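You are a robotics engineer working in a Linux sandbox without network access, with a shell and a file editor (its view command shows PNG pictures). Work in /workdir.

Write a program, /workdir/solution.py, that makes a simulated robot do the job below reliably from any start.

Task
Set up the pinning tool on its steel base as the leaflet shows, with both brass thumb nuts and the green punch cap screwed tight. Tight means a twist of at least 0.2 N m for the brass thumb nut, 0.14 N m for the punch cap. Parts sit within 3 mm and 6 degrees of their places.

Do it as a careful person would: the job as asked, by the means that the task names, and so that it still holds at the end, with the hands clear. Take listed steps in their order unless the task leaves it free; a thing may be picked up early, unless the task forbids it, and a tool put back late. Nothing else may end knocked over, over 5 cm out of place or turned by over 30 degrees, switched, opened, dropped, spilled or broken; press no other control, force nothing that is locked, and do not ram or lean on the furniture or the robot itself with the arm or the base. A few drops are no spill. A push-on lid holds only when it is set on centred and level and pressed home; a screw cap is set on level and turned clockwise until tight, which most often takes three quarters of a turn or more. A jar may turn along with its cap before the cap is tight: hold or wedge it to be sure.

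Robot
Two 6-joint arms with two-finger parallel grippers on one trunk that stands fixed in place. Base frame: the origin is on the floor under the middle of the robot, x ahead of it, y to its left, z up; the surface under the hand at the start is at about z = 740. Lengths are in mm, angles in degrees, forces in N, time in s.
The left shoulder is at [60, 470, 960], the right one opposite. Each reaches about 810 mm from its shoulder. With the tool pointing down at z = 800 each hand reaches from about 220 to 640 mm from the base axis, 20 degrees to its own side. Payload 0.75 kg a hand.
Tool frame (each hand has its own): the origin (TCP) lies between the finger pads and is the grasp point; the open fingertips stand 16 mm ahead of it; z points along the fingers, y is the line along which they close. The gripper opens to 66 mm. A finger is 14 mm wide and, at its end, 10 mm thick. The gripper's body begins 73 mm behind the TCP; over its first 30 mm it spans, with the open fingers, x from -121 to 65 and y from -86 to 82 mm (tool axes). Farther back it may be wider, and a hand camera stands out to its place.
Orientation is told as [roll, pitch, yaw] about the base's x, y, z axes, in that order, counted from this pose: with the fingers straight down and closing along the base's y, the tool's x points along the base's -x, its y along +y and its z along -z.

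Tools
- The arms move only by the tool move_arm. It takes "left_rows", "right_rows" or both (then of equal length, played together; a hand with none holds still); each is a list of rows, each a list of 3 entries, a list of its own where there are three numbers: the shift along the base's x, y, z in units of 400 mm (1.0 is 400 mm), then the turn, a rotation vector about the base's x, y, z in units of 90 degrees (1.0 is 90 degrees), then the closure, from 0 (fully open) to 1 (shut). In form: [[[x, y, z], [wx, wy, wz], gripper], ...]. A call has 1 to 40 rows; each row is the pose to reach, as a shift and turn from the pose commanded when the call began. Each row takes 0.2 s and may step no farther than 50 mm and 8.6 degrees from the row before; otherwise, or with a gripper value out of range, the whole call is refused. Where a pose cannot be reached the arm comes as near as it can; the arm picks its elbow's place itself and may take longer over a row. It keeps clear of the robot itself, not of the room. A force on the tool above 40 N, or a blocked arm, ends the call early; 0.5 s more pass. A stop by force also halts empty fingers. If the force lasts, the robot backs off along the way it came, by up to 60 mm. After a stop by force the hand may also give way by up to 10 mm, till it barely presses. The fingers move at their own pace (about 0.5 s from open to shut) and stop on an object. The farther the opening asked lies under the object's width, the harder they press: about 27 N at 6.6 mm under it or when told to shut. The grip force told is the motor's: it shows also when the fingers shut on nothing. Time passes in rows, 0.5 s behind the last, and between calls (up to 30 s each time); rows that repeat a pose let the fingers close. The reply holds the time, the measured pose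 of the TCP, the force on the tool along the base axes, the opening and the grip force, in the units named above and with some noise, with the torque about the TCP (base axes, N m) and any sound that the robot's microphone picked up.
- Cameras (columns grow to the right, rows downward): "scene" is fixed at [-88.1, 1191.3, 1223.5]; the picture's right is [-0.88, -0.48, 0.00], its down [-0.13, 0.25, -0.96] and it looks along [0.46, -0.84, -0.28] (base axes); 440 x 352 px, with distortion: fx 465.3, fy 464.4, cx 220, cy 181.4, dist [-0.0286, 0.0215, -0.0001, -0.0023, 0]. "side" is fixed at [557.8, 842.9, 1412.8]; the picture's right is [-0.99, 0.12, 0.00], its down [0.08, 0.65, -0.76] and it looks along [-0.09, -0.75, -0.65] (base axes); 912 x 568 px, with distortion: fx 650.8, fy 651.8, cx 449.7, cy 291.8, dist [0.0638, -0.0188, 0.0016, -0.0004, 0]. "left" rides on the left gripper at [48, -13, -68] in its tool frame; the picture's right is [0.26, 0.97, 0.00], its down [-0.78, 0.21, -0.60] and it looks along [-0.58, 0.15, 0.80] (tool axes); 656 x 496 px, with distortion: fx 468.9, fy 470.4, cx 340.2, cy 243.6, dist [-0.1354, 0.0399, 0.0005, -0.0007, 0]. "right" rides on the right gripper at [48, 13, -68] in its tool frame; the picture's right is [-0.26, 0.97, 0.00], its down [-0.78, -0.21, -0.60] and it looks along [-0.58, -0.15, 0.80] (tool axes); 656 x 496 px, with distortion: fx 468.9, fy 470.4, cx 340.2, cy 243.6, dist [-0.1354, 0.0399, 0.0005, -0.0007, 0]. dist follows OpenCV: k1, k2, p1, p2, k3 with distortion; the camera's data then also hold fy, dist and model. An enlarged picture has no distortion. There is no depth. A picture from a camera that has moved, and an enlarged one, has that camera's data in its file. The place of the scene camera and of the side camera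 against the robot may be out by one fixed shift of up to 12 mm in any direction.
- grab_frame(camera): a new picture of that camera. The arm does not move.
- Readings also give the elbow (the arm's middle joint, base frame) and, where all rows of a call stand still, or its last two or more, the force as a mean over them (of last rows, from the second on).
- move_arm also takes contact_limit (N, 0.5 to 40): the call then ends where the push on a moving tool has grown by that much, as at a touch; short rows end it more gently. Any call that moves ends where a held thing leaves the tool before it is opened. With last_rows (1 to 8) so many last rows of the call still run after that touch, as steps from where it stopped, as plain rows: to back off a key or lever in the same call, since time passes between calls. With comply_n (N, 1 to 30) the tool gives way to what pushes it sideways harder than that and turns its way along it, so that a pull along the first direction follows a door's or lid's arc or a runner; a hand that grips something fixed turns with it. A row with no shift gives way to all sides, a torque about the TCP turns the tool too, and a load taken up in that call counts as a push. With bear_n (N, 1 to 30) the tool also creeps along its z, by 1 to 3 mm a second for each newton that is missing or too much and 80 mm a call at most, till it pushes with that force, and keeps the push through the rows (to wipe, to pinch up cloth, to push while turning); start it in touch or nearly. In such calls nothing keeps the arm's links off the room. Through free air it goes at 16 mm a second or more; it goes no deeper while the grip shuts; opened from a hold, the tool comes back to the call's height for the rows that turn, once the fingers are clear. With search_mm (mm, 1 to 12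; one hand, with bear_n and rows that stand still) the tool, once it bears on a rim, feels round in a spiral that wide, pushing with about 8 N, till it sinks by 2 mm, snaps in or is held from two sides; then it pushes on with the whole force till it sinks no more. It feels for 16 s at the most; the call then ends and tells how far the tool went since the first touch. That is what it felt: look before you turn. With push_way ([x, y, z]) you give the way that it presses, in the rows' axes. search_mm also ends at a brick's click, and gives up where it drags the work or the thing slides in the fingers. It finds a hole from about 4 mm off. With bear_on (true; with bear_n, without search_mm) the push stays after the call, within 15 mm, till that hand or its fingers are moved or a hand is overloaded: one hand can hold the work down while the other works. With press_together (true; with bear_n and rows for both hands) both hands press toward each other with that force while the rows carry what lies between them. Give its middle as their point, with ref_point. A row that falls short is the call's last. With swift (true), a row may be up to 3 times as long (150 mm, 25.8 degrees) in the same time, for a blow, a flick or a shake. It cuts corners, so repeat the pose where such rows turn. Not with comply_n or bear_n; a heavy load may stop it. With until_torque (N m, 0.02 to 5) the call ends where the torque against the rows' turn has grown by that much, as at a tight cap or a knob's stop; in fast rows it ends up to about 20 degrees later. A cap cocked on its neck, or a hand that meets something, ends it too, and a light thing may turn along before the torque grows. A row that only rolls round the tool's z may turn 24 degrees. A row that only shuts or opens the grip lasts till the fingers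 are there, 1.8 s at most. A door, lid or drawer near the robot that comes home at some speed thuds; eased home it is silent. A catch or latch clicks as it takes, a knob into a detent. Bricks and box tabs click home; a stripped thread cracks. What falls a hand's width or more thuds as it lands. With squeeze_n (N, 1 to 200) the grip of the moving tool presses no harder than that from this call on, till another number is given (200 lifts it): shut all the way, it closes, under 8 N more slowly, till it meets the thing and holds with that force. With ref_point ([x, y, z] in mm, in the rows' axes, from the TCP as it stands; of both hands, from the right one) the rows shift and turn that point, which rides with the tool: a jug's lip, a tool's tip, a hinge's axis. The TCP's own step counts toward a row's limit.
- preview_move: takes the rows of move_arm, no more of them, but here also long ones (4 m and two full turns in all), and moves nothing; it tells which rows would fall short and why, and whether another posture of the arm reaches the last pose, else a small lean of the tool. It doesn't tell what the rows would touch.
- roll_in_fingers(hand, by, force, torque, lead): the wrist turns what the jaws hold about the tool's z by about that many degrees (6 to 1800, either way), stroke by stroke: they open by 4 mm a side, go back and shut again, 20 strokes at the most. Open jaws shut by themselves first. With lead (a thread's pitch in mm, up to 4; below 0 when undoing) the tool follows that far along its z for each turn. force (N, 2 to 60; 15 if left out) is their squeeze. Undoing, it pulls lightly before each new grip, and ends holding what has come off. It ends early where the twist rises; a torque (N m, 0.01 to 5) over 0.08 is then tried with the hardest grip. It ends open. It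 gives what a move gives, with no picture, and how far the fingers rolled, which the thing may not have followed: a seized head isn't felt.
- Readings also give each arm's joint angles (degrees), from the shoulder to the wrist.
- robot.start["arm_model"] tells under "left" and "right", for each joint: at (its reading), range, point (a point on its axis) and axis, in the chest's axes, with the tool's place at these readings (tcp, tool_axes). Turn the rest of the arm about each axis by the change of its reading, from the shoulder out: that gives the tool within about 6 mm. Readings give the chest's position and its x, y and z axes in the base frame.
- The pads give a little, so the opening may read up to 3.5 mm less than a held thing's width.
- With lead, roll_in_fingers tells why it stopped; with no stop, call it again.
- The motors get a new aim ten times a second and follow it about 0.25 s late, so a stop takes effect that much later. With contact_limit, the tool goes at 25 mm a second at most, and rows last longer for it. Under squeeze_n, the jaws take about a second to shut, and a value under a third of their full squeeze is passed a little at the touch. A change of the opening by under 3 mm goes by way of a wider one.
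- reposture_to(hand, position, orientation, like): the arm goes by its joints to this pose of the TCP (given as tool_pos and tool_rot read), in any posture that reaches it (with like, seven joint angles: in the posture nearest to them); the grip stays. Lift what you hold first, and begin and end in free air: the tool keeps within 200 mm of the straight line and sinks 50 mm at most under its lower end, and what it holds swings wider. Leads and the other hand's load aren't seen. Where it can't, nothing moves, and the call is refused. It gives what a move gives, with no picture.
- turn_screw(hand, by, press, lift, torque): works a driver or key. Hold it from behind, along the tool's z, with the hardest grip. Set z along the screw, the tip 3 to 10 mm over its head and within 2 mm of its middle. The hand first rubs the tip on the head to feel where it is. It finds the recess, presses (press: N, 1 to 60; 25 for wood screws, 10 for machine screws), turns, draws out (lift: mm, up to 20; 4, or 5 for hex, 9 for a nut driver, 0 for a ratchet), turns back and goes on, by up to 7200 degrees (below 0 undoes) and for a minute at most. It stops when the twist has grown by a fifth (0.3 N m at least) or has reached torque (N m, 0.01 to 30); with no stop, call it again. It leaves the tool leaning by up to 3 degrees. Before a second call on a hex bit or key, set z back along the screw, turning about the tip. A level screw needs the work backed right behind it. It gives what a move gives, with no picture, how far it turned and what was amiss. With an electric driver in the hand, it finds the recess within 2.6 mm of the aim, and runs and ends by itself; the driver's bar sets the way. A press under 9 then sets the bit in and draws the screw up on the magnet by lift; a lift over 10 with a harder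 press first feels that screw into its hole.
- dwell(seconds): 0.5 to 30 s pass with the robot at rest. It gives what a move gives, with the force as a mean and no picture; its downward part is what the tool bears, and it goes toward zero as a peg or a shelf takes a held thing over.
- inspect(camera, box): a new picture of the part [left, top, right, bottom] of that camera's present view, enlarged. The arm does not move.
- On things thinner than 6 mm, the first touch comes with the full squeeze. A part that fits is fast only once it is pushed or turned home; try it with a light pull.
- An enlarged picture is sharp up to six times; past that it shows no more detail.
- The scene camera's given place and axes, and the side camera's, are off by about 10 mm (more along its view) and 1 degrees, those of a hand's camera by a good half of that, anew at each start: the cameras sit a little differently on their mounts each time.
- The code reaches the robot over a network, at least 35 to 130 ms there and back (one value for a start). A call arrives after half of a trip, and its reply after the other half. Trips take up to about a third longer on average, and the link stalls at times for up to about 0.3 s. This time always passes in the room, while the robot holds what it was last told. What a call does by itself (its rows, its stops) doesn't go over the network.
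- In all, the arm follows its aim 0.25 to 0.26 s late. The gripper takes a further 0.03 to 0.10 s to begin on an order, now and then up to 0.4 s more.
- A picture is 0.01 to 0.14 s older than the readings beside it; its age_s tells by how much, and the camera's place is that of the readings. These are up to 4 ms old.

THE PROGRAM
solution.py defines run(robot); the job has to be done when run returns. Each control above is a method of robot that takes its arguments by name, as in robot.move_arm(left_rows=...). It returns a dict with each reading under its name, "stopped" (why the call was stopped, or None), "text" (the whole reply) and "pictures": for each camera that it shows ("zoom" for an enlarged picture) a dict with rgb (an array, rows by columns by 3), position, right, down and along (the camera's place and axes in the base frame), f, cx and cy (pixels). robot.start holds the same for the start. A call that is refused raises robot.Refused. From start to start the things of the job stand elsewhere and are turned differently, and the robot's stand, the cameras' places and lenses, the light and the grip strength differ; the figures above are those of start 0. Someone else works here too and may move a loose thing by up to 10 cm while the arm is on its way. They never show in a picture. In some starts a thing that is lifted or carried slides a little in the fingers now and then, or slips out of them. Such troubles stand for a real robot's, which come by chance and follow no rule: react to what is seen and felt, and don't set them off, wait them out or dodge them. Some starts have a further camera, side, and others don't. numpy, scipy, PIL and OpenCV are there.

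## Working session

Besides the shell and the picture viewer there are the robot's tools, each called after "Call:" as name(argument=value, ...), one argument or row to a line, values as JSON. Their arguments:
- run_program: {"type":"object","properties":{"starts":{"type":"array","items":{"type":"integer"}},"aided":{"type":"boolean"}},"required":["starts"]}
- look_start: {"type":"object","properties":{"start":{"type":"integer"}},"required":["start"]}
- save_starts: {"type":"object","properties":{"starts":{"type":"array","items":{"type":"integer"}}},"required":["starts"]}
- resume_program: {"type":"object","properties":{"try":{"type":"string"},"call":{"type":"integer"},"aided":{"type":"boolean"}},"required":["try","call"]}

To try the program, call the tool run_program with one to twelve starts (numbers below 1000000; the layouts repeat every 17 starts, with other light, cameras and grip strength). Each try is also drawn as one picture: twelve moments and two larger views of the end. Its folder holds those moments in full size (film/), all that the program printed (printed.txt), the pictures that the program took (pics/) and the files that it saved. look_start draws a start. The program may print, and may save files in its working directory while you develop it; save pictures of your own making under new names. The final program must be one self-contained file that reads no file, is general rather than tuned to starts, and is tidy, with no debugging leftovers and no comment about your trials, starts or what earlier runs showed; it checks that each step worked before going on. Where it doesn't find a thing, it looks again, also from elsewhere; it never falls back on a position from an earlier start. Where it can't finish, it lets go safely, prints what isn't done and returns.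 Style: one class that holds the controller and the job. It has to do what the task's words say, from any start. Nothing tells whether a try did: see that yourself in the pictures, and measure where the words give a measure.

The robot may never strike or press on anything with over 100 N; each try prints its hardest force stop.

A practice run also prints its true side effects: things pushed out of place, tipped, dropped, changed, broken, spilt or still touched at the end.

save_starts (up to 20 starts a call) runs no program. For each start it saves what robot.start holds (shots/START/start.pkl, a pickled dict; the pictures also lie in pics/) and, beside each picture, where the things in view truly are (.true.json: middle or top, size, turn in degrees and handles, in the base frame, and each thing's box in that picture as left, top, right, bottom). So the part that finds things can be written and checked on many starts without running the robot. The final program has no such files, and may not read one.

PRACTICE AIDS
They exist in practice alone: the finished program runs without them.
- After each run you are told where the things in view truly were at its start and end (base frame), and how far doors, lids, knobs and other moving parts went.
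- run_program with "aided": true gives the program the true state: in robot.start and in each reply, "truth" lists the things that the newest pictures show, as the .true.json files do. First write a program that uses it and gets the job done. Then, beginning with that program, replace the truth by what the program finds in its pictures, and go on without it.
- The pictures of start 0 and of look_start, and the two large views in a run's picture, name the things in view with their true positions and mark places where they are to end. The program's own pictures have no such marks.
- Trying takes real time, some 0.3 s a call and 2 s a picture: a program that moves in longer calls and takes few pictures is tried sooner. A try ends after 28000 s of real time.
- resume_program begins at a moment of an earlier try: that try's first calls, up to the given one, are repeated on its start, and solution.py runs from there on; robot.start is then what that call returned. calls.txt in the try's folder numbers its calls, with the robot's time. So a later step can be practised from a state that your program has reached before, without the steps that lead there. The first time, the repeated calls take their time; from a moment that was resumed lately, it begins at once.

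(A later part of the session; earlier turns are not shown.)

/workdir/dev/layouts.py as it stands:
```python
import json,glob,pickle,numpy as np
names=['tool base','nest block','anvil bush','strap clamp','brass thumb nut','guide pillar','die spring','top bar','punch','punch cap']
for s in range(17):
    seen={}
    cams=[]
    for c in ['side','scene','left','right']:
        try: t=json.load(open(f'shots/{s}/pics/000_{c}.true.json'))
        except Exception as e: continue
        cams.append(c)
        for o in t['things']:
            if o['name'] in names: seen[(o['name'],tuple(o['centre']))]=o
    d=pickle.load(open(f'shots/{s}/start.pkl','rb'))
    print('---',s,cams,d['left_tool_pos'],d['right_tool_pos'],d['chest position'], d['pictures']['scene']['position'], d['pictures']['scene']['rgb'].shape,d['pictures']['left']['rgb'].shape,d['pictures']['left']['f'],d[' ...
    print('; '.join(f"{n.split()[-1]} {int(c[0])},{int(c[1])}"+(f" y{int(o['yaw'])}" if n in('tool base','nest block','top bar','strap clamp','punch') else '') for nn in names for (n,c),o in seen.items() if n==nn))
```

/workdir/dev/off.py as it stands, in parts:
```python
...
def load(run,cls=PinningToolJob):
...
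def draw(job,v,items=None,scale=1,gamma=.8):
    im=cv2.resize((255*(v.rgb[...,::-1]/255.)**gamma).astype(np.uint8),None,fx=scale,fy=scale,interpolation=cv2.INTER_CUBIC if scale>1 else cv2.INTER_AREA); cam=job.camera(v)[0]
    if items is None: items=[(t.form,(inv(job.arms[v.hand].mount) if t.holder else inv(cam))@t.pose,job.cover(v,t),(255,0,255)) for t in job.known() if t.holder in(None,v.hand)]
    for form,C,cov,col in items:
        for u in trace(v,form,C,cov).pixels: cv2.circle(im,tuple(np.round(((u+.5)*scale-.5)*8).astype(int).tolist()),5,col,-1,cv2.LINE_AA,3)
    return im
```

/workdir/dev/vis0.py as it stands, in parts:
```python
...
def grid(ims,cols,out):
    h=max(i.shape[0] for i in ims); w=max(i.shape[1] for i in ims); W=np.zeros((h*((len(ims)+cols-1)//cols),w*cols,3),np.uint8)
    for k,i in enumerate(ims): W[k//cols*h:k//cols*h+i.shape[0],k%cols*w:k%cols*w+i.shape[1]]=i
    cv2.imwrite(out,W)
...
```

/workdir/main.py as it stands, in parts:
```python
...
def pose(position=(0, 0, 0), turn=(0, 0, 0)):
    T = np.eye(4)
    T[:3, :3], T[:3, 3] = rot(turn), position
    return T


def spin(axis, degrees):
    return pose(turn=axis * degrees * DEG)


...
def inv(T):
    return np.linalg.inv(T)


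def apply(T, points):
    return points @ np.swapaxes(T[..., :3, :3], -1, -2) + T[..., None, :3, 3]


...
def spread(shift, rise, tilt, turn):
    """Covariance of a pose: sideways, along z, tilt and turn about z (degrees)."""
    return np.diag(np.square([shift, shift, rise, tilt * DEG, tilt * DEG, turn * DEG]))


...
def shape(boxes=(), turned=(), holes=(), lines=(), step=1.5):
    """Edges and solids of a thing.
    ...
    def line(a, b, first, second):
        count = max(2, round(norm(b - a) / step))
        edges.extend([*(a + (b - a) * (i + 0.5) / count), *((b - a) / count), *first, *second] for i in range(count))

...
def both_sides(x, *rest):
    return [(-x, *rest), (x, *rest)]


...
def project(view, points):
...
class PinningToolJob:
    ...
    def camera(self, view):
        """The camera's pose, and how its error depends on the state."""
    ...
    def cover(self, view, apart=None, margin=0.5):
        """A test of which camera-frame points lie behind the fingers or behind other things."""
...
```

```bash
cd /workdir && cat dev/off.py dev/u2.py dev/lib0.py solution.py; ls dev runs; python3 dev/layouts.py | head -120
```

```text
import sys,glob,pickle,json,time; sys.path[:0]=['/workdir','/workdir/dev']
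from main import *
import main
from vis0 import grid
np.set_printoptions(precision=2,suppress=True,linewidth=200)
NAME={'tool base':'base','nest block':'nest','anvil bush':'bush','strap clamp':'clamp','brass thumb nut':'nut','guide pillar':'pillar','die spring':'spring','top bar':'bar','punch':'punch','punch cap':'cap','leaflet':'leaflet'}
def load(run,cls=PinningToolJob):
    L=pickle.load(open(run+'/log.pkl','rb')); fs=sorted(f for f in glob.glob(run+'/pics/*.png') if '/000_' not in f)
    job=cls(Record(start={**L[0],'pictures':L[0]['pics']})); V=[]; k=0; truth={}
    for d in L:
        for t in d.get('truth',[]):
            if t['name'] in NAME: truth[(NAME[t['name']],tuple(t['centre']))]=t
        if d is L[0]: continue
        for h in HANDS:
            if h+'_width' in d: job.arms[h].width=d[h+'_width']
        for c,p in d['pics'].items():
            v=job.make_view(c,dict(p,rgb=cv2.imread(fs[k])[...,::-1].copy())); v.file=fs[k]; V.append(v); k+=1
    return job,V,[(k[0],t) for k,t in truth.items()]
def true_pose(kind,t):
    c=t['centre']
    if kind=='punch': return pose([c[0],c[1],740])@spin(Z,t['yaw']+90)@RESTS['punch'][0]
    return pose([c[0],c[1],t['foot_top_z'][0]])@spin(Z,t['yaw'])
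def draw(job,v,items=None,scale=1,gamma=.8):
    im=cv2.resize((255*(v.rgb[...,::-1]/255.)**gamma).astype(np.uint8),None,fx=scale,fy=scale,interpolation=cv2.INTER_CUBIC if scale>1 else cv2.INTER_AREA); cam=job.camera(v)[0]
    if items is None: items=[(t.form,(inv(job.arms[v.hand].mount) if t.holder else inv(cam))@t.pose,job.cover(v,t),(255,0,255)) for t in job.known() if t.holder in(None,v.hand)]
    for form,C,cov,col in items:
        for u in trace(v,form,C,cov).pixels: cv2.circle(im,tuple(np.round(((u+.5)*scale-.5)*8).astype(int).tolist()),5,col,-1,cv2.LINE_AA,3)
    return im
from off import *
ims=[];keep={}
for s in(0,3,4,7,12,14,16):
    job,V,truth=load(f'runs/009_start{s}')
    for h in HANDS:
        vs=[v for v in V if v.hand==h]; print(s,h,round(job.calibrate_mount([vs[i] for i in(0,3,5,7)]),2),untwist(inv(job.arms[h].told_mount)@job.arms[h].mount)*[1,1,1,57,57,57],end=' | ')
    # calibrate with truth seeds
    for kind,t in truth:
        if kind in('leaflet','pillar'): continue
        th=next(x for x in job.things if x.kind==kind and x.pose is None); job.put(th,true_pose(kind,t),spread(1,.1,.1,1 if kind!='punch' else 3))
    for rep in range(2):
        for i in sorted(range(18),key=lambda i:i%9 not in(7,8)): R=job.absorb(V[i])
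    print(job.table.round(1),[np.degrees(a.offset) for a in job.arms.values()])
    keep[s]=(job.arms,job.table,job.things,job.covariance)
    if s in(3,4): ims+=[draw(job,V[i],scale=.75) for i in(2,4,5,7,12,13,14,16)]
grid(ims,4,'v/a.png'); pickle.dump(keep,open('dev/cal.pkl','wb'))
import numpy as np, pickle
from scipy.spatial.transform import Rotation as Rot
DOWN=np.diag([-1.,1,-1])
def rpy(r): return Rot.from_euler('xyz',r,degrees=True).as_matrix()@DOWN
def rv(v): return Rot.from_rotvec(np.radians(v)).as_matrix()
def lg(R): return np.degrees(Rot.from_matrix(R).as_rotvec())
def tool(yaw,tilt=0,roll=0):
    # tilt>0: fingers lean away from camera side (outward at yaw 0)
    return rv([0,0,yaw])@rv([0,-tilt,0])@rv([roll,0,0])@DOWN
class Bot:
    def __init__(s,robot):
        s.r=robot; s.last=robot.start; s.log=[]; s.n=0
        s.cmd={h:[np.array(robot.start[h+'_tool_pos'],float),rpy(robot.start[h+'_tool_rot'])] for h in('left','right')}
        s.g={'left':0.,'right':0.}
        s.rec('start',robot.start,{})
    def rec(s,name,rep,kw):
        d={k:v for k,v in rep.items() if k not in('pictures',)}
        d['pics']={c:{k:v for k,v in p.items() if k!='rgb'} for c,p in rep.get('pictures',{}).items()}
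        d['name']=name; d['n']=s.n; d['cmd']={h:(v[0].copy(),v[1].copy()) for h,v in s.cmd.items()}; d['kw']={k:v for k,v in kw.items() if 'rows' not in k}; d['tag']=getattr(s,'tag','')
        s.log.append(d)
    def call(s,name,**kw):
        rep=getattr(s.r,name)(**kw); s.n+=1
        if 'left_tool_pos' in rep: s.last=rep
        s.rec(name,rep,kw)
        return rep
    def pose(s,h): return np.array(s.last[h+'_tool_pos']),rpy(s.last[h+'_tool_rot'])
    def rows(s,h,poses,g=None,**kw):
        if g is not None: s.g[h]=g
        rep=None
        for i in range(0,len(poses),40):
            p0,R0=s.cmd[h]
            ch=poses[i:i+40]
            rows=[[((p-p0)/400).tolist(),(lg(R@R0.T)/90).tolist(),s.g[h]] for p,R in ch]
            s.cmd[h]=[ch[-1][0].copy(),ch[-1][1].copy()]
            rep=s.call('move_arm',**{h+'_rows':rows},**kw)
            if rep['stopped']: print('STOP',rep['stopped']); break
        return rep
    def line(s,h,p,R,step=40,rstep=8,frm=None):
        p0,R0=frm or s.cmd[h]; p=np.array(p,float); w=lg(R@R0.T)
        n=max(1,int(np.ceil(max(np.linalg.norm(p-p0)/step,np.linalg.norm(w)/rstep))))
        return [(p0+(p-p0)*k/n,rv(w*k/n)@R0) for k in range(1,n+1)]
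    def go(s,h,p,R=None,hold=0,step=40,g=None,**kw):
        if R is None: R=s.cmd[h][1]
        L=s.line(h,p,R,step); return s.rows(h,L+[L[-1]]*hold,g=g,**kw)
    def show(s,h,msg=''):
        p,R=s.pose(h); c=s.cmd[h]
        print(s.n,msg,'t',s.last['t'],'p',p,'err',np.round(p-c[0],1),np.round(lg(R@c[1].T),1),'q',s.last[h+'_joint angles'],'F',s.last[h+'_ft_force'],'T',s.last[h+'_wrist_torque'],'w',s.last[h+'_width'])
    def save(s): pickle.dump(s.log,open('log.pkl','wb'))
import sys,time; sys.path.insert(0,'/workdir/dev')
from lib0 import *
import kin
SURVEY=[(330,500,990,0,-8),(500,500,980,0,0),(500,320,980,0,0),(470,150,980,-10,0),(280,110,990,-10,-12),(280,300,990,0,-12),(430,330,960,-85,0),(520,280,950,-150,0)]
def run(robot):
    b=Bot(robot)
    def go(h,p,R,g=None):
        a,c=kin.ik(h,*b.cmd[h]),kin.ik(h,np.array(p,float),R); n=int(max(np.abs(c-a)/[4,4,4,5,5,6]))+2
        while True:
            L=[kin.fk(h,a+(c-a)*k/n) for k in range(n+1)]
            if all(np.linalg.norm(u[0]-v[0])<48 and np.linalg.norm(lg(u[1]@v[1].T))<8.4 for u,v in zip(L,L[1:])): break
            n+=1
        b.rows(h,L[1:],g=g)
    go('right',[300,-520,1020],tool(0))
    for h,s in(('left',1),('right',-1)):
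        for k,(x,y,z,yaw,tilt) in enumerate(SURVEY):
            go(h,[x,s*y,z],tool(s*yaw,tilt),g=0); b.call('grab_frame',camera=h)
            if k==2: b.rows(h,[b.cmd[h]]*2,g=.6); b.call('grab_frame',camera=h)
        if s>0: go(h,[300,s*520,1020],tool(0))
    b.save()
dev:
__pycache__
basefit.pkl
basefit10.pkl
basefit9.pkl
build.py
cal.pkl
fitkin.py
geo.py
kin.py
layouts.py
lib0.py
mont.py
off.py
plot.py
t1.py
t10.py
t11.py
t2.py
t3.py
t4.py
t5.py
t6.py
t7.py
t8.py
t9.py
u1.py
u2.py
vis0.py

runs:
002_start9
003_start10
003_start9
004_start9
005_start9
006_start10
006_start9
007_start9
008_start9
009_start0
009_start12
009_start14
009_start16
009_start3
009_start4
009_start7
--- 0 ['side', 'scene', 'left', 'right'] [381.2, 169.2, 986.2] [382.8, -163.5, 982.1] [0.0, -0.0, 960.0] [ -88.1 1191.3 1223.5] (352, 440, 3) (496, 656, 3) 468.9 [-0.1354  0.0399  0.0005 -0.0007  0.    ]
base 476,100 y-90; block 460,-108 y-151; bush 400,46; clamp 554,-101 y108; clamp 393,-20 y-4; nut 718,356; nut 398,235; pillar 626,368; pillar 626,252; spring 725,444; spring 449,222; bar 628,-72 y-92; punch 608,67 y46; cap 456,315
--- 1 ['side', 'scene', 'left', 'right'] [325.1, 138.8, 1057.2] [262.1, -121.7, 1078.4] [-0.1, -0.1, 959.9] [ 104.   892.9 1119.5] (352, 440, 3) (496, 656, 3) 468.9 [-0.1354  0.0399  0.0005 -0.0007  0.    ]
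base 455,145 y-62; block 423,-67 y103; bush 615,342; clamp 317,182 y86; clamp 450,-186 y-51; nut 386,368; nut 496,-24; pillar 576,418; pillar 576,302; spring 590,233; spring 479,421; bar 568,-119 y-90; punch 466,296 y-58; cap 320,386
--- 2 ['side', 'scene', 'left', 'right'] [346.4, 65.5, 991.1] [467.5, -314.2, 979.2] [-0.2, -0.1, 960.1] [  76.7 -744.2 1192.3] (352, 440, 3) (496, 656, 3) 468.9 [-0.1354  0.0399  0.0005 -0.0007  0.    ]
base 426,0 y-90; block 355,-211 y99; bush 342,-13; clamp 371,-322 y94; clamp 486,-341 y81; nut 596,48; nut 397,264; pillar 576,268; pillar 576,152; spring 350,269; spring 506,200; bar 495,-200 y94; punch 329,88 y-71; cap 522,-44
--- 3 ['side', 'scene', 'left', 'right'] [312.5, 166.7, 1050.7] [332.1, -118.5, 1000.1] [-0.0, 0.0, 960.0] [ 174.8 -713.1 1166.8] (352, 440, 3) (496, 656, 3) 468.9 [-0.1354  0.0399  0.0005 -0.0007  0.    ]
base 412,84 y176; block 313,-189 y111; bush 438,431; clamp 282,-7 y-93; clamp 434,-81 y-135; nut 282,267; nut 339,208; pillar 476,368; pillar 476,252; spring 411,279; spring 276,128; bar 467,-193 y16; punch 319,357 y-1; cap 631,400
--- 4 ['side', 'scene', 'left', 'right'] [368.7, 196.8, 1022.4] [365.9, -201.3, 1013.8] [0.0, 0.2, 960.0] [  34.7  777.1 1244.1] (352, 440, 3) (496, 656, 3) 468.9 [-0.1354  0.0399  0.0005 -0.0007  0.    ]
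base 361,10 y170; block 333,-172 y-60; bush 346,326; clamp 611,-182 y-71; clamp 508,-118 y-12; nut 508,178; nut 293,196; pillar 526,368; pillar 526,252; spring 562,258; spring 411,427; bar 515,60 y-74; punch 397,175 y29; cap 713,358
--- 5 ['side', 'scene', 'left', 'right'] [319.4, 152.5, 1054.0] [330.3, -123.7, 1046.5] [-0.1, 0.2, 960.0] [ 137.1  999.9 1184.6] (352, 440, 3) (496, 656, 3) 468.9 [-0.1354  0.0399  0.0005 -0.0007  0.    ]
base 427,35 y-101; block 565,26 y-144; bush 483,354; clamp 473,-107 y-38; clamp 330,145 y95; nut 331,299; nut 433,236; pillar 576,418; pillar 576,302; spring 509,239; spring 443,496; bar 621,-167 y-158; punch 376,212 y160; cap 388,354
--- 6 ['side', 'scene', 'left', 'right'] [326.8, 261.3, 1068.0] [347.7, -52.1, 1020.8] [0.1, -0.2, 960.1] [-198.8 -428.  1259.1] (352, 440, 3) (496, 656, 3) 468.9 [-0.1354  0.0399  0.0005 -0.0007  0.    ]
base 383,181 y-92; block 415,9 y71; bush 266,223; clamp 526,-175 y-92; clamp 338,36 y92; nut 428,463; nut 399,342; pillar 526,418; pillar 526,302; spring 344,333; spring 536,486; bar 515,-5 y102; punch 314,412 y145; cap 460,347
--- 7 ['side', 'scene', 'left', 'right'] [329.0, 714.2, 1064.6] [322.2, -144.0, 1001.5] [-0.1, 0.1, 960.0] [  58.5 -646.6 1138.1] (352, 440, 3) (496, 656, 3) 468.9 [-0.1354  0.0399  0.0005 -0.0007  0.    ]
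base 511,83 y-92; block 518,-252 y-45; bush 420,181; clamp 396,-73 y-39; clamp 421,-201 y-77; nut 635,-37; nut 493,218; pillar 626,318; pillar 626,202; spring 540,289; spring 548,217; bar 551,-148 y174; punch 768,359 y-121; cap 610,27
--- 8 ['side', 'scene', 'left', 'right'] [372.5, 189.0, 1023.3] [329.9, -123.3, 991.6] [0.0, -0.0, 959.9] [   34.7 -1055.8  1135.3] (352, 440, 3) (496, 656, 3) 468.9 [-0.1354  0.0399  0.0005 -0.0007  0.    ]
base 386,78 y-18; block 339,-87 y57; bush 379,206; clamp 526,61 y-180; clamp 380,-189 y-124; nut 307,195; nut 438,226; pillar 526,368; pillar 526,252; spring 410,345; spring 463,336; bar 496,-184 y-108; punch 337,337 y-82; cap 378,268
--- 9 ['side', 'scene', 'left', 'right'] [361.7, 210.0, 1047.2] [345.2, -68.3, 1001.4] [-0.0, -0.1, 959.8] [ 214.6 -676.  1231.4] (352, 440, 3) (496, 656, 3) 468.9 [-0.1354  0.0399  0.0005 -0.0007  0.    ]
base 450,126 y-86; block 398,-57 y90; bush 347,191; clamp 384,-242 y8; clamp 362,40 y-88; nut 561,127; nut 422,339; pillar 576,368; pillar 576,252; spring 461,295; spring 417,279; bar 550,-72 y-179; punch 533,428 y-92; cap 325,-28
--- 10 ['side', 'scene', 'left', 'right'] [264.6, 118.3, 1078.1] [318.8, -152.8, 1040.7] [0.1, -0.1, 960.0] [ 254.1 -717.  1200.2] (352, 440, 3) (496, 656, 3) 468.9 [-0.1354  0.0399  0.0005 -0.0007  0.    ]
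base 367,96 y-100; block 437,-180 y-75; bush 515,262; clamp 357,-240 y-116; clamp 391,-85 y-1; nut 541,106; nut 488,203; pillar 576,318; pillar 576,202; spring 520,393; spring 466,131; bar 532,-42 y84; punch 454,273 y90; cap 343,347
--- 11 ['side', 'scene', 'left', 'right'] [332.8, 119.2, 983.8] [368.8, -194.3, 1016.6] [-0.0, -0.1, 960.0] [  75.2 -719.  1139.2] (352, 440, 3) (496, 656, 3) 468.9 [-0.1354  0.0399  0.0005 -0.0007  0.    ]
base 385,136 y-78; block 413,-121 y-125; bush 359,293; clamp 357,-13 y48; clamp 440,-2 y-150; nut 591,398; nut 659,-141; pillar 526,368; pillar 526,252; spring 293,310; spring 432,416; bar 568,-237 y6; punch 277,161 y-27; cap 428,350
--- 12 ['side', 'scene', 'left', 'right'] [357.4, 217.4, 1051.7] [331.4, -121.7, 1028.0] [-0.1, 0.1, 959.8] [-204.4 -420.7 1152.6] (352, 440, 3) (496, 656, 3) 468.9 [-0.1354  0.0399  0.0005 -0.0007  0.    ]
base 376,272 y169; block 302,80 y79; bush 399,513; clamp 405,-173 y146; clamp 558,-137 y10; nut 405,103; nut 413,-93; pillar 526,418; pillar 526,302; spring 446,446; spring 412,45; bar 504,-3 y82; punch 424,392 y95; cap 372,172
--- 13 ['side', 'scene', 'left', 'right'] [270.6, 103.2, 1074.0] [353.3, -222.5, 1070.9] [-0.0, 0.1, 960.0] [ 194.5 -772.  1149.3] (352, 440, 3) (496, 656, 3) 468.9 [-0.1354  0.0399  0.0005 -0.0007  0.    ]
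base 406,29 y-94; block 342,-271 y147; bush 548,-20; clamp 381,-123 y-112; clamp 622,-238 y-7; nut 303,34; nut 368,188; pillar 526,268; pillar 526,152; spring 462,174; spring 554,37; bar 504,-184 y101; punch 374,259 y-170; cap 454,260
--- 14 ['side', 'scene', 'left', 'right'] [285.7, 44.7, 1079.0] [406.8, -359.4, 1032.1] [0.1, -0.1, 960.0] [ 130.4  773.4 1159.5] (352, 440, 3) (496, 656, 3) 468.9 [-0.1354  0.0399  0.0005 -0.0007  0.    ]
base 433,-40 y-100; block 584,-3 y-8; bush 493,101; clamp 335,-191 y-93; clamp 408,-228 y109; nut 542,71; nut 596,-86; pillar 576,268; pillar 576,152; spring 430,287; spring 358,97; bar 583,-295 y103; punch 378,183 y97; cap 477,182
--- 15 ['side', 'scene', 'left', 'right'] [326.5, 136.4, 1023.6] [328.2, -130.3, 1050.2] [-0.1, 0.0, 959.9] [  86.1 -795.3 1158.9] (352, 440, 3) (496, 656, 3) 468.9 [-0.1354  0.0399  0.0005 -0.0007  0.    ]
base 327,57 y88; block 343,-188 y-148; bush 619,322; clamp 500,-2 y157; clamp 489,-99 y-152; nut 446,64; nut 390,198; pillar 526,268; pillar 526,152; spring 370,308; spring 586,238; bar 549,-292 y-2; punch 555,68 y96; cap 444,220
--- 16 ['side', 'scene', 'left', 'right'] [260.7, 127.8, 1074.8] [267.7, -109.9, 1073.0] [-0.1, 0.1, 960.0] [   1.5 1194.1 1342. ] (352, 440, 3) (496, 656, 3) 468.9 [-0.1354  0.0399  0.0005 -0.0007  0.    ]
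base 379,28 y-83; block 329,-197 y84; bush 526,444; clamp 476,161 y-110; clamp 397,-127 y-119; nut 441,397; nut 491,47; pillar 526,368; pillar 526,252; spring 389,175; spring 547,116; bar 280,37 y95; punch 557,179 y-16; cap 324,320
```

View /workdir/v/a.png

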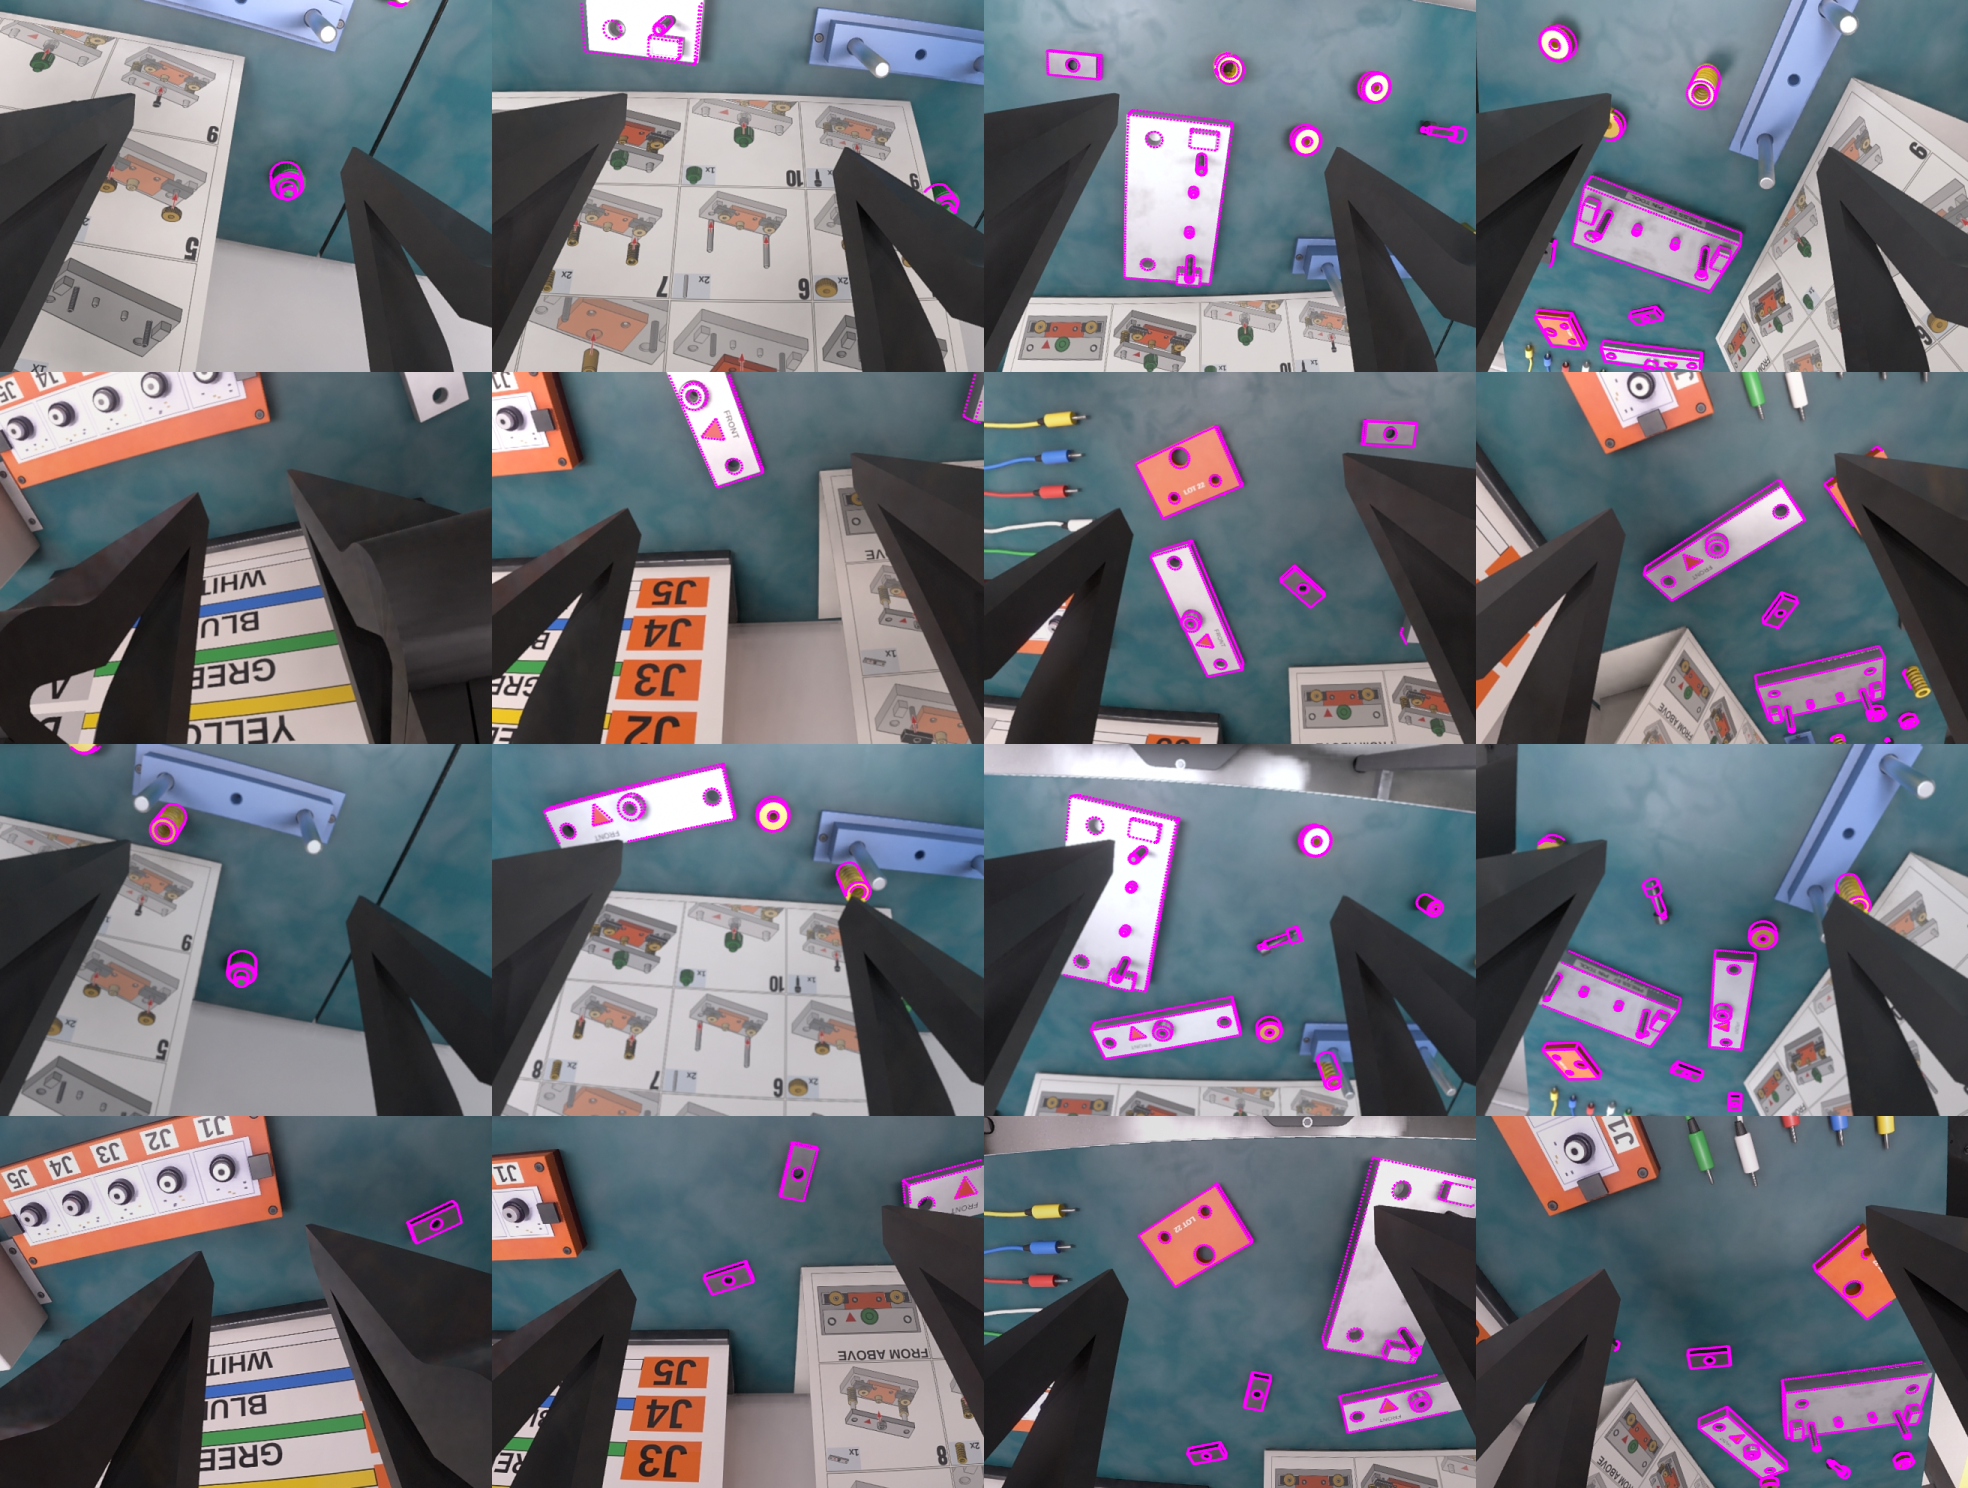

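```bash
cd /workdir && ls start0/pics shots/0 shots/0/pics; cat shots/0/pics/000_side.true.json | head -c 5000; cat dev/vis0.py | head -60
```

```text
shots/0:
pics
start.pkl

shots/0/pics:
000_left.json
000_left.png
000_left.true.json
000_right.json
000_right.png
000_right.true.json
000_scene.json
000_scene.png
000_scene.true.json
000_side.json
000_side.png
000_side.true.json

start0/pics:
000_left.json
000_left.png
000_right.json
000_right.png
000_scene.json
000_scene.png
000_side.json
000_side.png
{"time_s": 0.0, "things": [{"name": "tool base", "centre": [476.0, 100.0, 768.0], "size": [176.0, 92.0, 56.0], "yaw": -90.0, "tilt": 0, "foot_top_z": [740.0, 796.0], "box": [418, 232, 491, 327]}, {"name": "nest block", "centre": [460.0, -108.0, 746.0], "size": [84.0, 58.0, 12.0], "yaw": -151.0, "tilt": 0, "foot_top_z": [740.0, 752.0], "box": [419, 188, 476, 224]}, {"name": "anvil bush", "centre": [400.0, 46.0, 752.0], "size": [16.0, 16.0, 24.0], "yaw": 151.0, "tilt": 0, "foot_top_z": [740.0, 764.0], "box": [489, 245, 500, 262]}, {"name": "strap clamp", "centre": [554.0, -101.0, 744.0], "size": [44.0, 20.0, 9.0], "yaw": 108.0, "tilt": 0, "foot_top_z": [740.0, 749.0], "box": [385, 203, 405, 223]}, {"name": "guide pillar", "centre": [626.0, 368.0, 788.0], "size": [12.0, 12.0, 85.0], "yaw": -90.0, "tilt": 0, "foot_top_z": [746.0, 831.0], "box": [345, 387, 362, 430]}, {"name": "die spring", "centre": [725.0, 444.0, 760.0], "size": [22.0, 21.0, 40.0], "yaw": 57.0, "tilt": 0, "foot_top_z": [740.0, 780.0], "box": [254, 476, 282, 515]}, {"name": "strap clamp", "centre": [393.0, -20.0, 744.0], "size": [44.0, 20.0, 9.0], "yaw": -4.0, "tilt": 0, "foot_top_z": [740.0, 749.0], "box": [479, 227, 506, 238]}, {"name": "guide pillar", "centre": [626.0, 252.0, 788.0], "size": [12.0, 12.0, 85.0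], "yaw": -90.0, "tilt": 0, "foot_top_z": [746.0, 831.0], "box": [345, 317, 360, 359]}, {"name": "die spring", "centre": [449.0, 222.0, 760.0], "size": [22.0, 21.0, 40.0], "yaw": 41.0, "tilt": 0, "foot_top_z": [740.0, 780.0], "box": [474, 314, 490, 346]}, {"name": "top bar", "centre": [628.0, -72.0, 752.0], "size": [164.0, 44.0, 24.0], "yaw": -92.0, "tilt": 0, "foot_top_z": [740.0, 764.0], "box": [338, 194, 367, 258]}, {"name": "punch", "centre": [608.0, 67.0, 746.0], "size": [15.0, 15.0, 44.0], "yaw": 46.0, "tilt": 82, "foot_top_z": [735.0, 756.0], "box": [354, 265, 378, 284]}, {"name": "brass thumb nut", "centre": [718.0, 356.0, 747.0], "size": [28.0, 28.0, 15.0], "yaw": -101.0, "tilt": 0, "foot_top_z": [740.0, 755.0], "box": [270, 422, 294, 445]}, {"name": "brass thumb nut", "centre": [398.0, 235.0, 747.0], "size": [28.0, 28.0, 15.0], "yaw": 66.0, "tilt": 0, "foot_top_z": [740.0, 755.0], "box": [509, 328, 529, 347]}, {"name": "punch cap", "centre": [456.0, 315.0, 757.0], "size": [32.0, 32.0, 35.0], "yaw": 75.0, "tilt": 0, "foot_top_z": [740.0, 775.0], "box": [476, 370, 500, 400]}, {"name": "yellow plug", "centre": [405.0, -309.0, 746.0], "size": [12.0, 12.0, 52.0], "yaw": 0.0, "tilt": 90, "foot_top_z": [739.0, 753.0], "box": [459, 139, 466, 154]}, {"name": "blue plug", "centre": [440.0, -321.0, 746.0], "size": [12.0, 12.0, 52.0], "yaw": 0.0, "tilt": 90, "foot_top_z": [739.0, 753.0], "box": [441, 138, 448, 152]}]}import numpy as np, cv2, json, glob, pickle
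from types import SimpleNamespace as NS
def rot(v): return cv2.Rodrigues(np.asarray(v,float).reshape(3))[0]
def unrot(R): return cv2.Rodrigues(np.ascontiguousarray(R))[0].ravel()
def pose(R=None,p=(0,0,0)):
    T=np.eye(4); T[:3,3]=p
    if R is not None: T[:3,:3]=R
    return T
def inv(T): return pose(T[:3,:3].T,-T[:3,:3].T@T[:3,3])
def twist(d): return pose(rot(d[3:]),d[:3])
def untwist(T): return np.r_[T[:3,3],unrot(T[:3,:3])]
def apply(T,P): return P@T[:3,:3].T+T[:3,3]
def flat(x,y,yaw,z=740): return pose(rot([0,0,np.radians(yaw)]),[x,y,z])

def shape(boxes=(),revs=(),rings=(),lines=(),step=3.0):
    rows=[]
    def line(a,b,n1,n2):
        a,b=np.array(a,float),np.array(b,float); L=np.linalg.norm(b-a); k=max(2,int(round(L/step)))
        for s in (np.arange(k)+.5)/k: rows.append([*(a+s*(b-a)),*((b-a)/L),*n1,*n2])
    def circle(x,y,r,z,n1,n2):
        k=max(16,int(round(r*6.3/step*1.5/4))*4)
        for a in (np.arange(k)+.5)*2*np.pi/k:
            c,s=np.cos(a),np.sin(a); rows.append([x+r*c,y+r*s,z,-s,c,0,n1[0]*c,n1[0]*s,n1[1],n2[0]*c,n2[0]*s,n2[1]])
    E=np.eye(3); cones=[]; solids=[]
    for x,y,lx,ly,z0,z1 in boxes:
        c=np.array([x,y,(z0+z1)/2]); h=np.array([lx,ly,z1-z0])/2
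        for i in range(3):
            j,k=(i+1)%3,(i+2)%3
            for a in(-1,1):
                for b in(-1,1):
                    m=c+a*h[j]*E[j]+b*h[k]*E[k]; line(m-h[i]*E[i],m+h[i]*E[i],a*E[j],b*E[k])
        solids.append((0,*c,*h))
    for x,y,prof in revs:
        pr=np.array([(0,prof[0][1]),*prof,(0,prof[-1][1])],float); d=np.diff(pr,axis=0); n=np.c_[d[:,1],-d[:,0]]/np.linalg.norm(d,axis=1)[:,None]
        for i in range(1,len(pr)-1):
            circle(x,y,*pr[i],n[i-1],n[i])
            if d[i,1]>.5:
                solids.append((1,x,y,pr[i,1]+d[i,1]/2,min(pr[i,0],pr[i+1,0]),0,d[i,1]/2))
                k=int(round(d[i,1]/step*1.5))
                for s in (np.arange(k)+.5)/max(k,1): cones.append([x,y,*(pr[i]+s*d[i]),*n[i]])
    for x,y,r,z,up in rings: circle(x,y,r,z,(0,up),(0,up))
    for a,b,n in lines: line(a,b,n,n)
    return NS(rows=np.array(rows),cones=np.array(cones).reshape(-1,6),solids=np.array(solids))

def hidden(solids,eye,P,shrink=.25):
    d=(P-eye)[:,None,:]; d=np.where(np.abs(d)<1e-9,1e-9,d); o=eye-solids[:,1:4]; h=solids[:,4:7]-shrink
    a,b=(-h-o)/d,(h-o)/d; lo,hi=np.minimum(a,b),np.maximum(a,b)
    A=d[...,0]**2+d[...,1]**2; B=d[...,0]*o[:,0]+d[...,1]*o[:,1]; D=B*B-A*(o[:,0]**2+o[:,1]**2-h[:,0]**2); r=np.sqrt(np.maximum(D,0))
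    cyl=solids[:,0]>0
    l=np.maximum(lo[...,2],np.where(cyl,(-B-r)/A,lo[...,:2].max(-1))); u=np.minimum(hi[...,2],np.where(cyl,(-B+r)/A,hi[...,:2].min(-1)))
    return ((l<u)&(u>0)&(l<1)).any(1)

def outline(sh,eye,keep=None):
    R=sh.rows; v=eye-R[:,:3]; v/=np.linalg.norm(v,axis=1)[:,None]
    ok=((v*R[:,6:9]).sum(1)>.03)|((v*R[:,9:12]).sum(1)>.03)
    P,T=[R[:,:3]],[R[:,3:6]]; O=[ok]
    if len(sh.cones):
        x,y,r,z,nr,nz=sh.cones.T; dx,dy=eye[0]-x,eye[1]-y
        c=(r-nz*(eye[2]-z)/nr)/np.hypot(dx,dy)
        for s in(-1,1):
```

```bash
cd /workdir && sed -i "s/t\['yaw'\]+90/t['yaw']-90/" dev/off.py && cat > dev/u3.py <<'E'
from off import *
cal=pickle.load(open('dev/cal.pkl','rb'))
def getjob(s):
    job,V,truth=load(f'runs/009_start{s}'); job.arms,job.table,job.things,job.covariance=cal[s]; return job,V,truth
def ortho(job,v,T,w,h,k):
    xs,ys=np.meshgrid((np.arange(w*k)+.5)/k-w/2,-((np.arange(h*k)+.5)/k-h/2))
    P=apply(inv(job.camera(v)[0])@T,np.stack([xs,ys,0*xs],-1).reshape(-1,3)); u=project(v,P).reshape(h*k,w*k,2).astype(np.float32)
    im=cv2.remap(v.rgb[...,::-1].copy(),u,None,cv2.INTER_CUBIC)
    for x in range(-(w//20)*10,w//2,10): cv2.line(im,(int((x+w/2)*k),0),(int((x+w/2)*k),12 if x%50==0 else 5),(0,255,255))
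    for y in range(-(h//20)*10,h//2,10): cv2.line(im,(0,int((h/2-y)*k)),(12 if y%50==0 else 5,int((h/2-y)*k)),(0,255,255))
    return im
if __name__=='__main__':
    ims=[]
    for s,idx in((3,(0,1,7,8)),(0,(1,2,7,8)),(12,(0,1,7,8))):
        job,V,truth=getjob(s)
        c=np.mean([t['centre'] for k,t in truth if k=='pillar'],0); print(c,job.table,[t for k,t in truth if k=='leaflet'])
        for i in idx: ims.append(ortho(job,V[i],pose([c[0],c[1],job.table+4])@spin(Z,-90),220,130,2))
    grid(ims,4,'v/a.png')
E
python3 dev/u3.py
```

```text
[476. 310. 788.] 738.5480296723905 [{'name': 'leaflet', 'centre': [631.0, 120.0, 873.0], 'size': [420.0, 193.0, 265.0], 'yaw': -87.0, 'tilt': 0, 'foot_top_z': [740.0, 1005.0]}]
[626. 310. 788.] 734.7306304410629 [{'name': 'leaflet', 'centre': [792.0, 90.0, 873.0], 'size': [420.0, 193.0, 265.0], 'yaw': -91.0, 'tilt': 0, 'foot_top_z': [740.0, 1005.0]}]
[526. 360. 788.] 739.2927140365507 [{'name': 'leaflet', 'centre': [695.0, 150.0, 873.0], 'size': [420.0, 193.0, 265.0], 'yaw': -90.0, 'tilt': 0, 'foot_top_z': [740.0, 1005.0]}]
```

View /workdir/v/a.png

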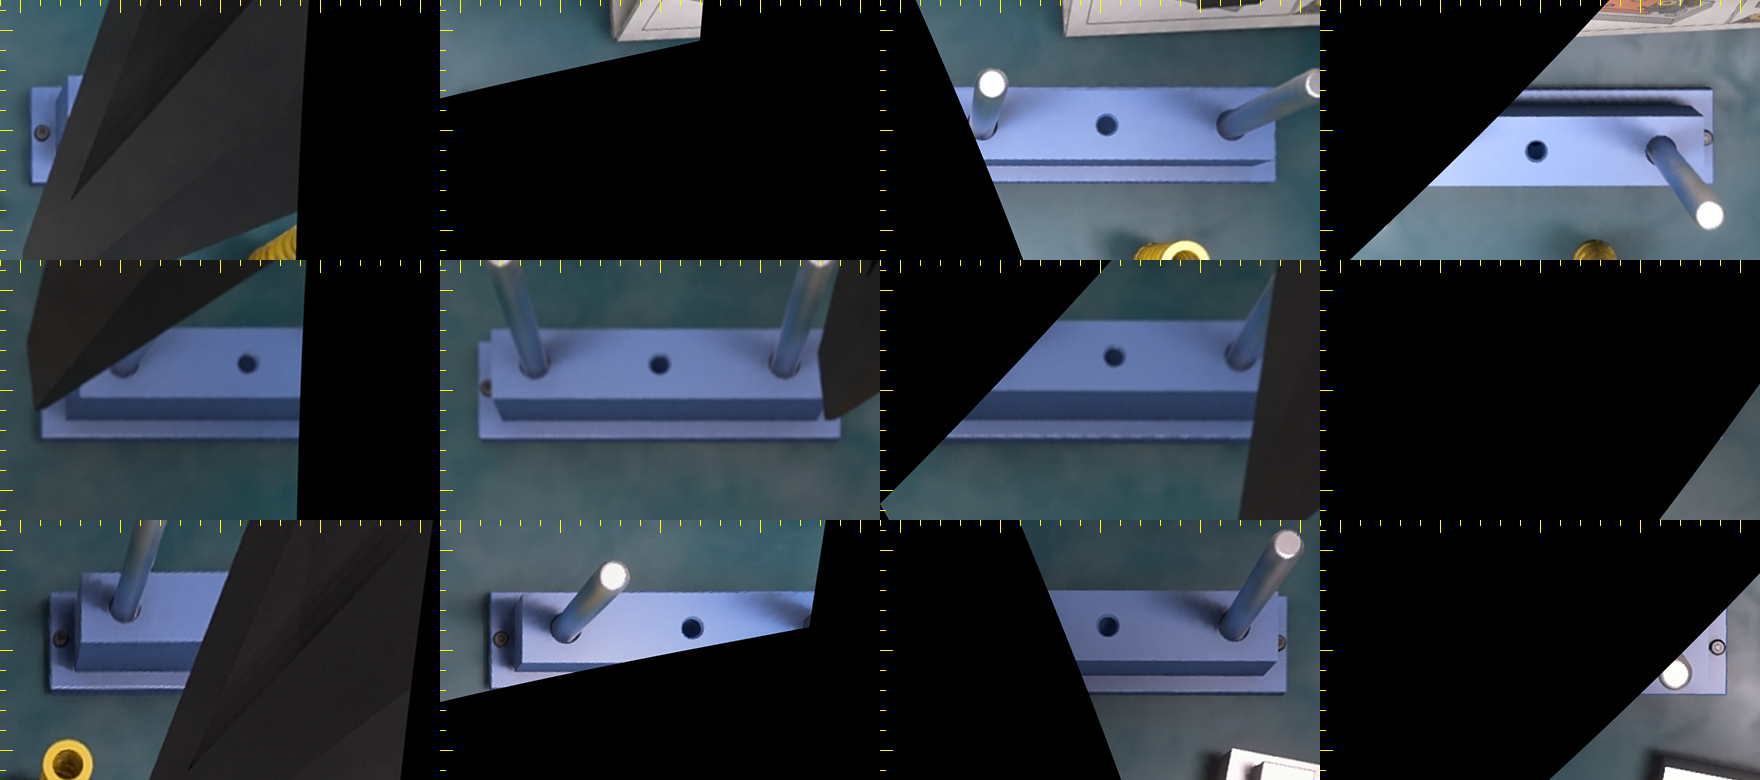

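```bash
cd /workdir && cat > dev/u4.py <<'E'
from u3 import *
def mk(p): return shape([(0,0,p[0],p[1],0,p[2]),(0,0,p[3],p[4],p[2],p[5])],both_sides(58,0,[(6,p[5]),(6,89.5),(4.5,91)]),holes=[(0,0,p[6],p[5],1)]+both_sides(p[7],0,p[8],p[2],1),step=3)
p=np.array([180,48,4,152,32,26,5.3,84,3.5]); S=[]
for s in(3,0,12,4,7,14,16):
    job,V,truth=getjob(s); c=np.mean([t['centre'] for k,t in truth if k=='pillar'],0)
    for v in V[:9]:
        C=inv(job.camera(v)[0])@pose([c[0],c[1],job.table])@spin(Z,-90); cov=job.cover(v)
        r=fit(v,mk(p),C,spread(3,3,.5,.5),cov)
        if r and r.share>.6 and r.score>.35: S.append((v,r.pose,cov,job)); print(s,round(r.score,2),round(r.share,2),end='|')
S=S[::max(1,len(S)//12)]
def sc(p):
    f=mk(p); return np.mean([fit(v,f,C,spread(.6,1.5,.3,.3),cov).score for v,C,cov,_ in S])
best=sc(p)
for st in(2,1,.5):
    for i in range(len(p)):
        for sg in(1,-1):
            while True:
                q=p.copy(); q[i]+=sg*st*(1 if i not in(6,8) else .4); b=sc(q)
                if b<=best: break
                p,best=q,b
    S=[(v,fit(v,mk(p),C,spread(2,3,.5,.5),cov).pose,cov,j) for v,C,cov,j in S]; best=sc(p)
    print(p,best)
grid([draw(j,v,[(mk(p),C,cov,(0,0,255))]) for v,C,cov,j in S[:6]],3,'v/a.png')
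E
time python3 dev/u4.py
cat > dev/u5.py <<'E'
from u3 import *
ims=[]
for s,idx in((3,(1,2,4,7,8,13,16,17)),(12,(1,2,4,7,8,13,16,17))):
    job,V,truth=getjob(s)
    t=[t for k,t in truth if k=='leaflet'][0]
    T=pose([t['centre'][0],t['centre'][1],873])@spin(Z,t['yaw'])@spin(X,54)
    for i in idx: ims.append(ortho(job,V[i],T,480,380,1))
grid(ims,4,'v/b.png')
E
python3 dev/u5.py
```

```text
3 0.73 0.8|3 0.73 1.0|3 0.65 0.81|0 0.69 0.92|0 0.71 0.62|0 0.64 0.7|12 0.75 0.98|12 0.74 0.98|12 0.68 1.0|4 0.66 0.96|4 0.66 0.95|4 0.69 0.8|4 0.67 1.0|4 0.7 0.75|7 0.68 0.65|7 0.66 0.67|7 0.64 0.93|14 0.74 0.89|14 0.76 0.75|14 0.78 0.7|14 0.67 0.77|14 0.68 0.84|14 0.67 0.63|16 0.7 0.96|16 0.7 0.96|16 0.71 0.71|16 0.69 1.0|16 0.75 0.67|[180.   48.    6.  156.   32.   26.    4.5  86.    3.5] 0.7926401670307628
[179.   48.    6.  156.   32.   26.    4.5  84.    4.3] 0.7952452156403159
[179.5  47.5   5.5 156.   32.   26.    4.5  84.5   4.1] 0.8018945541997603
real	0m39.014s
user	0m38.155s
sys	0m1.033s
```

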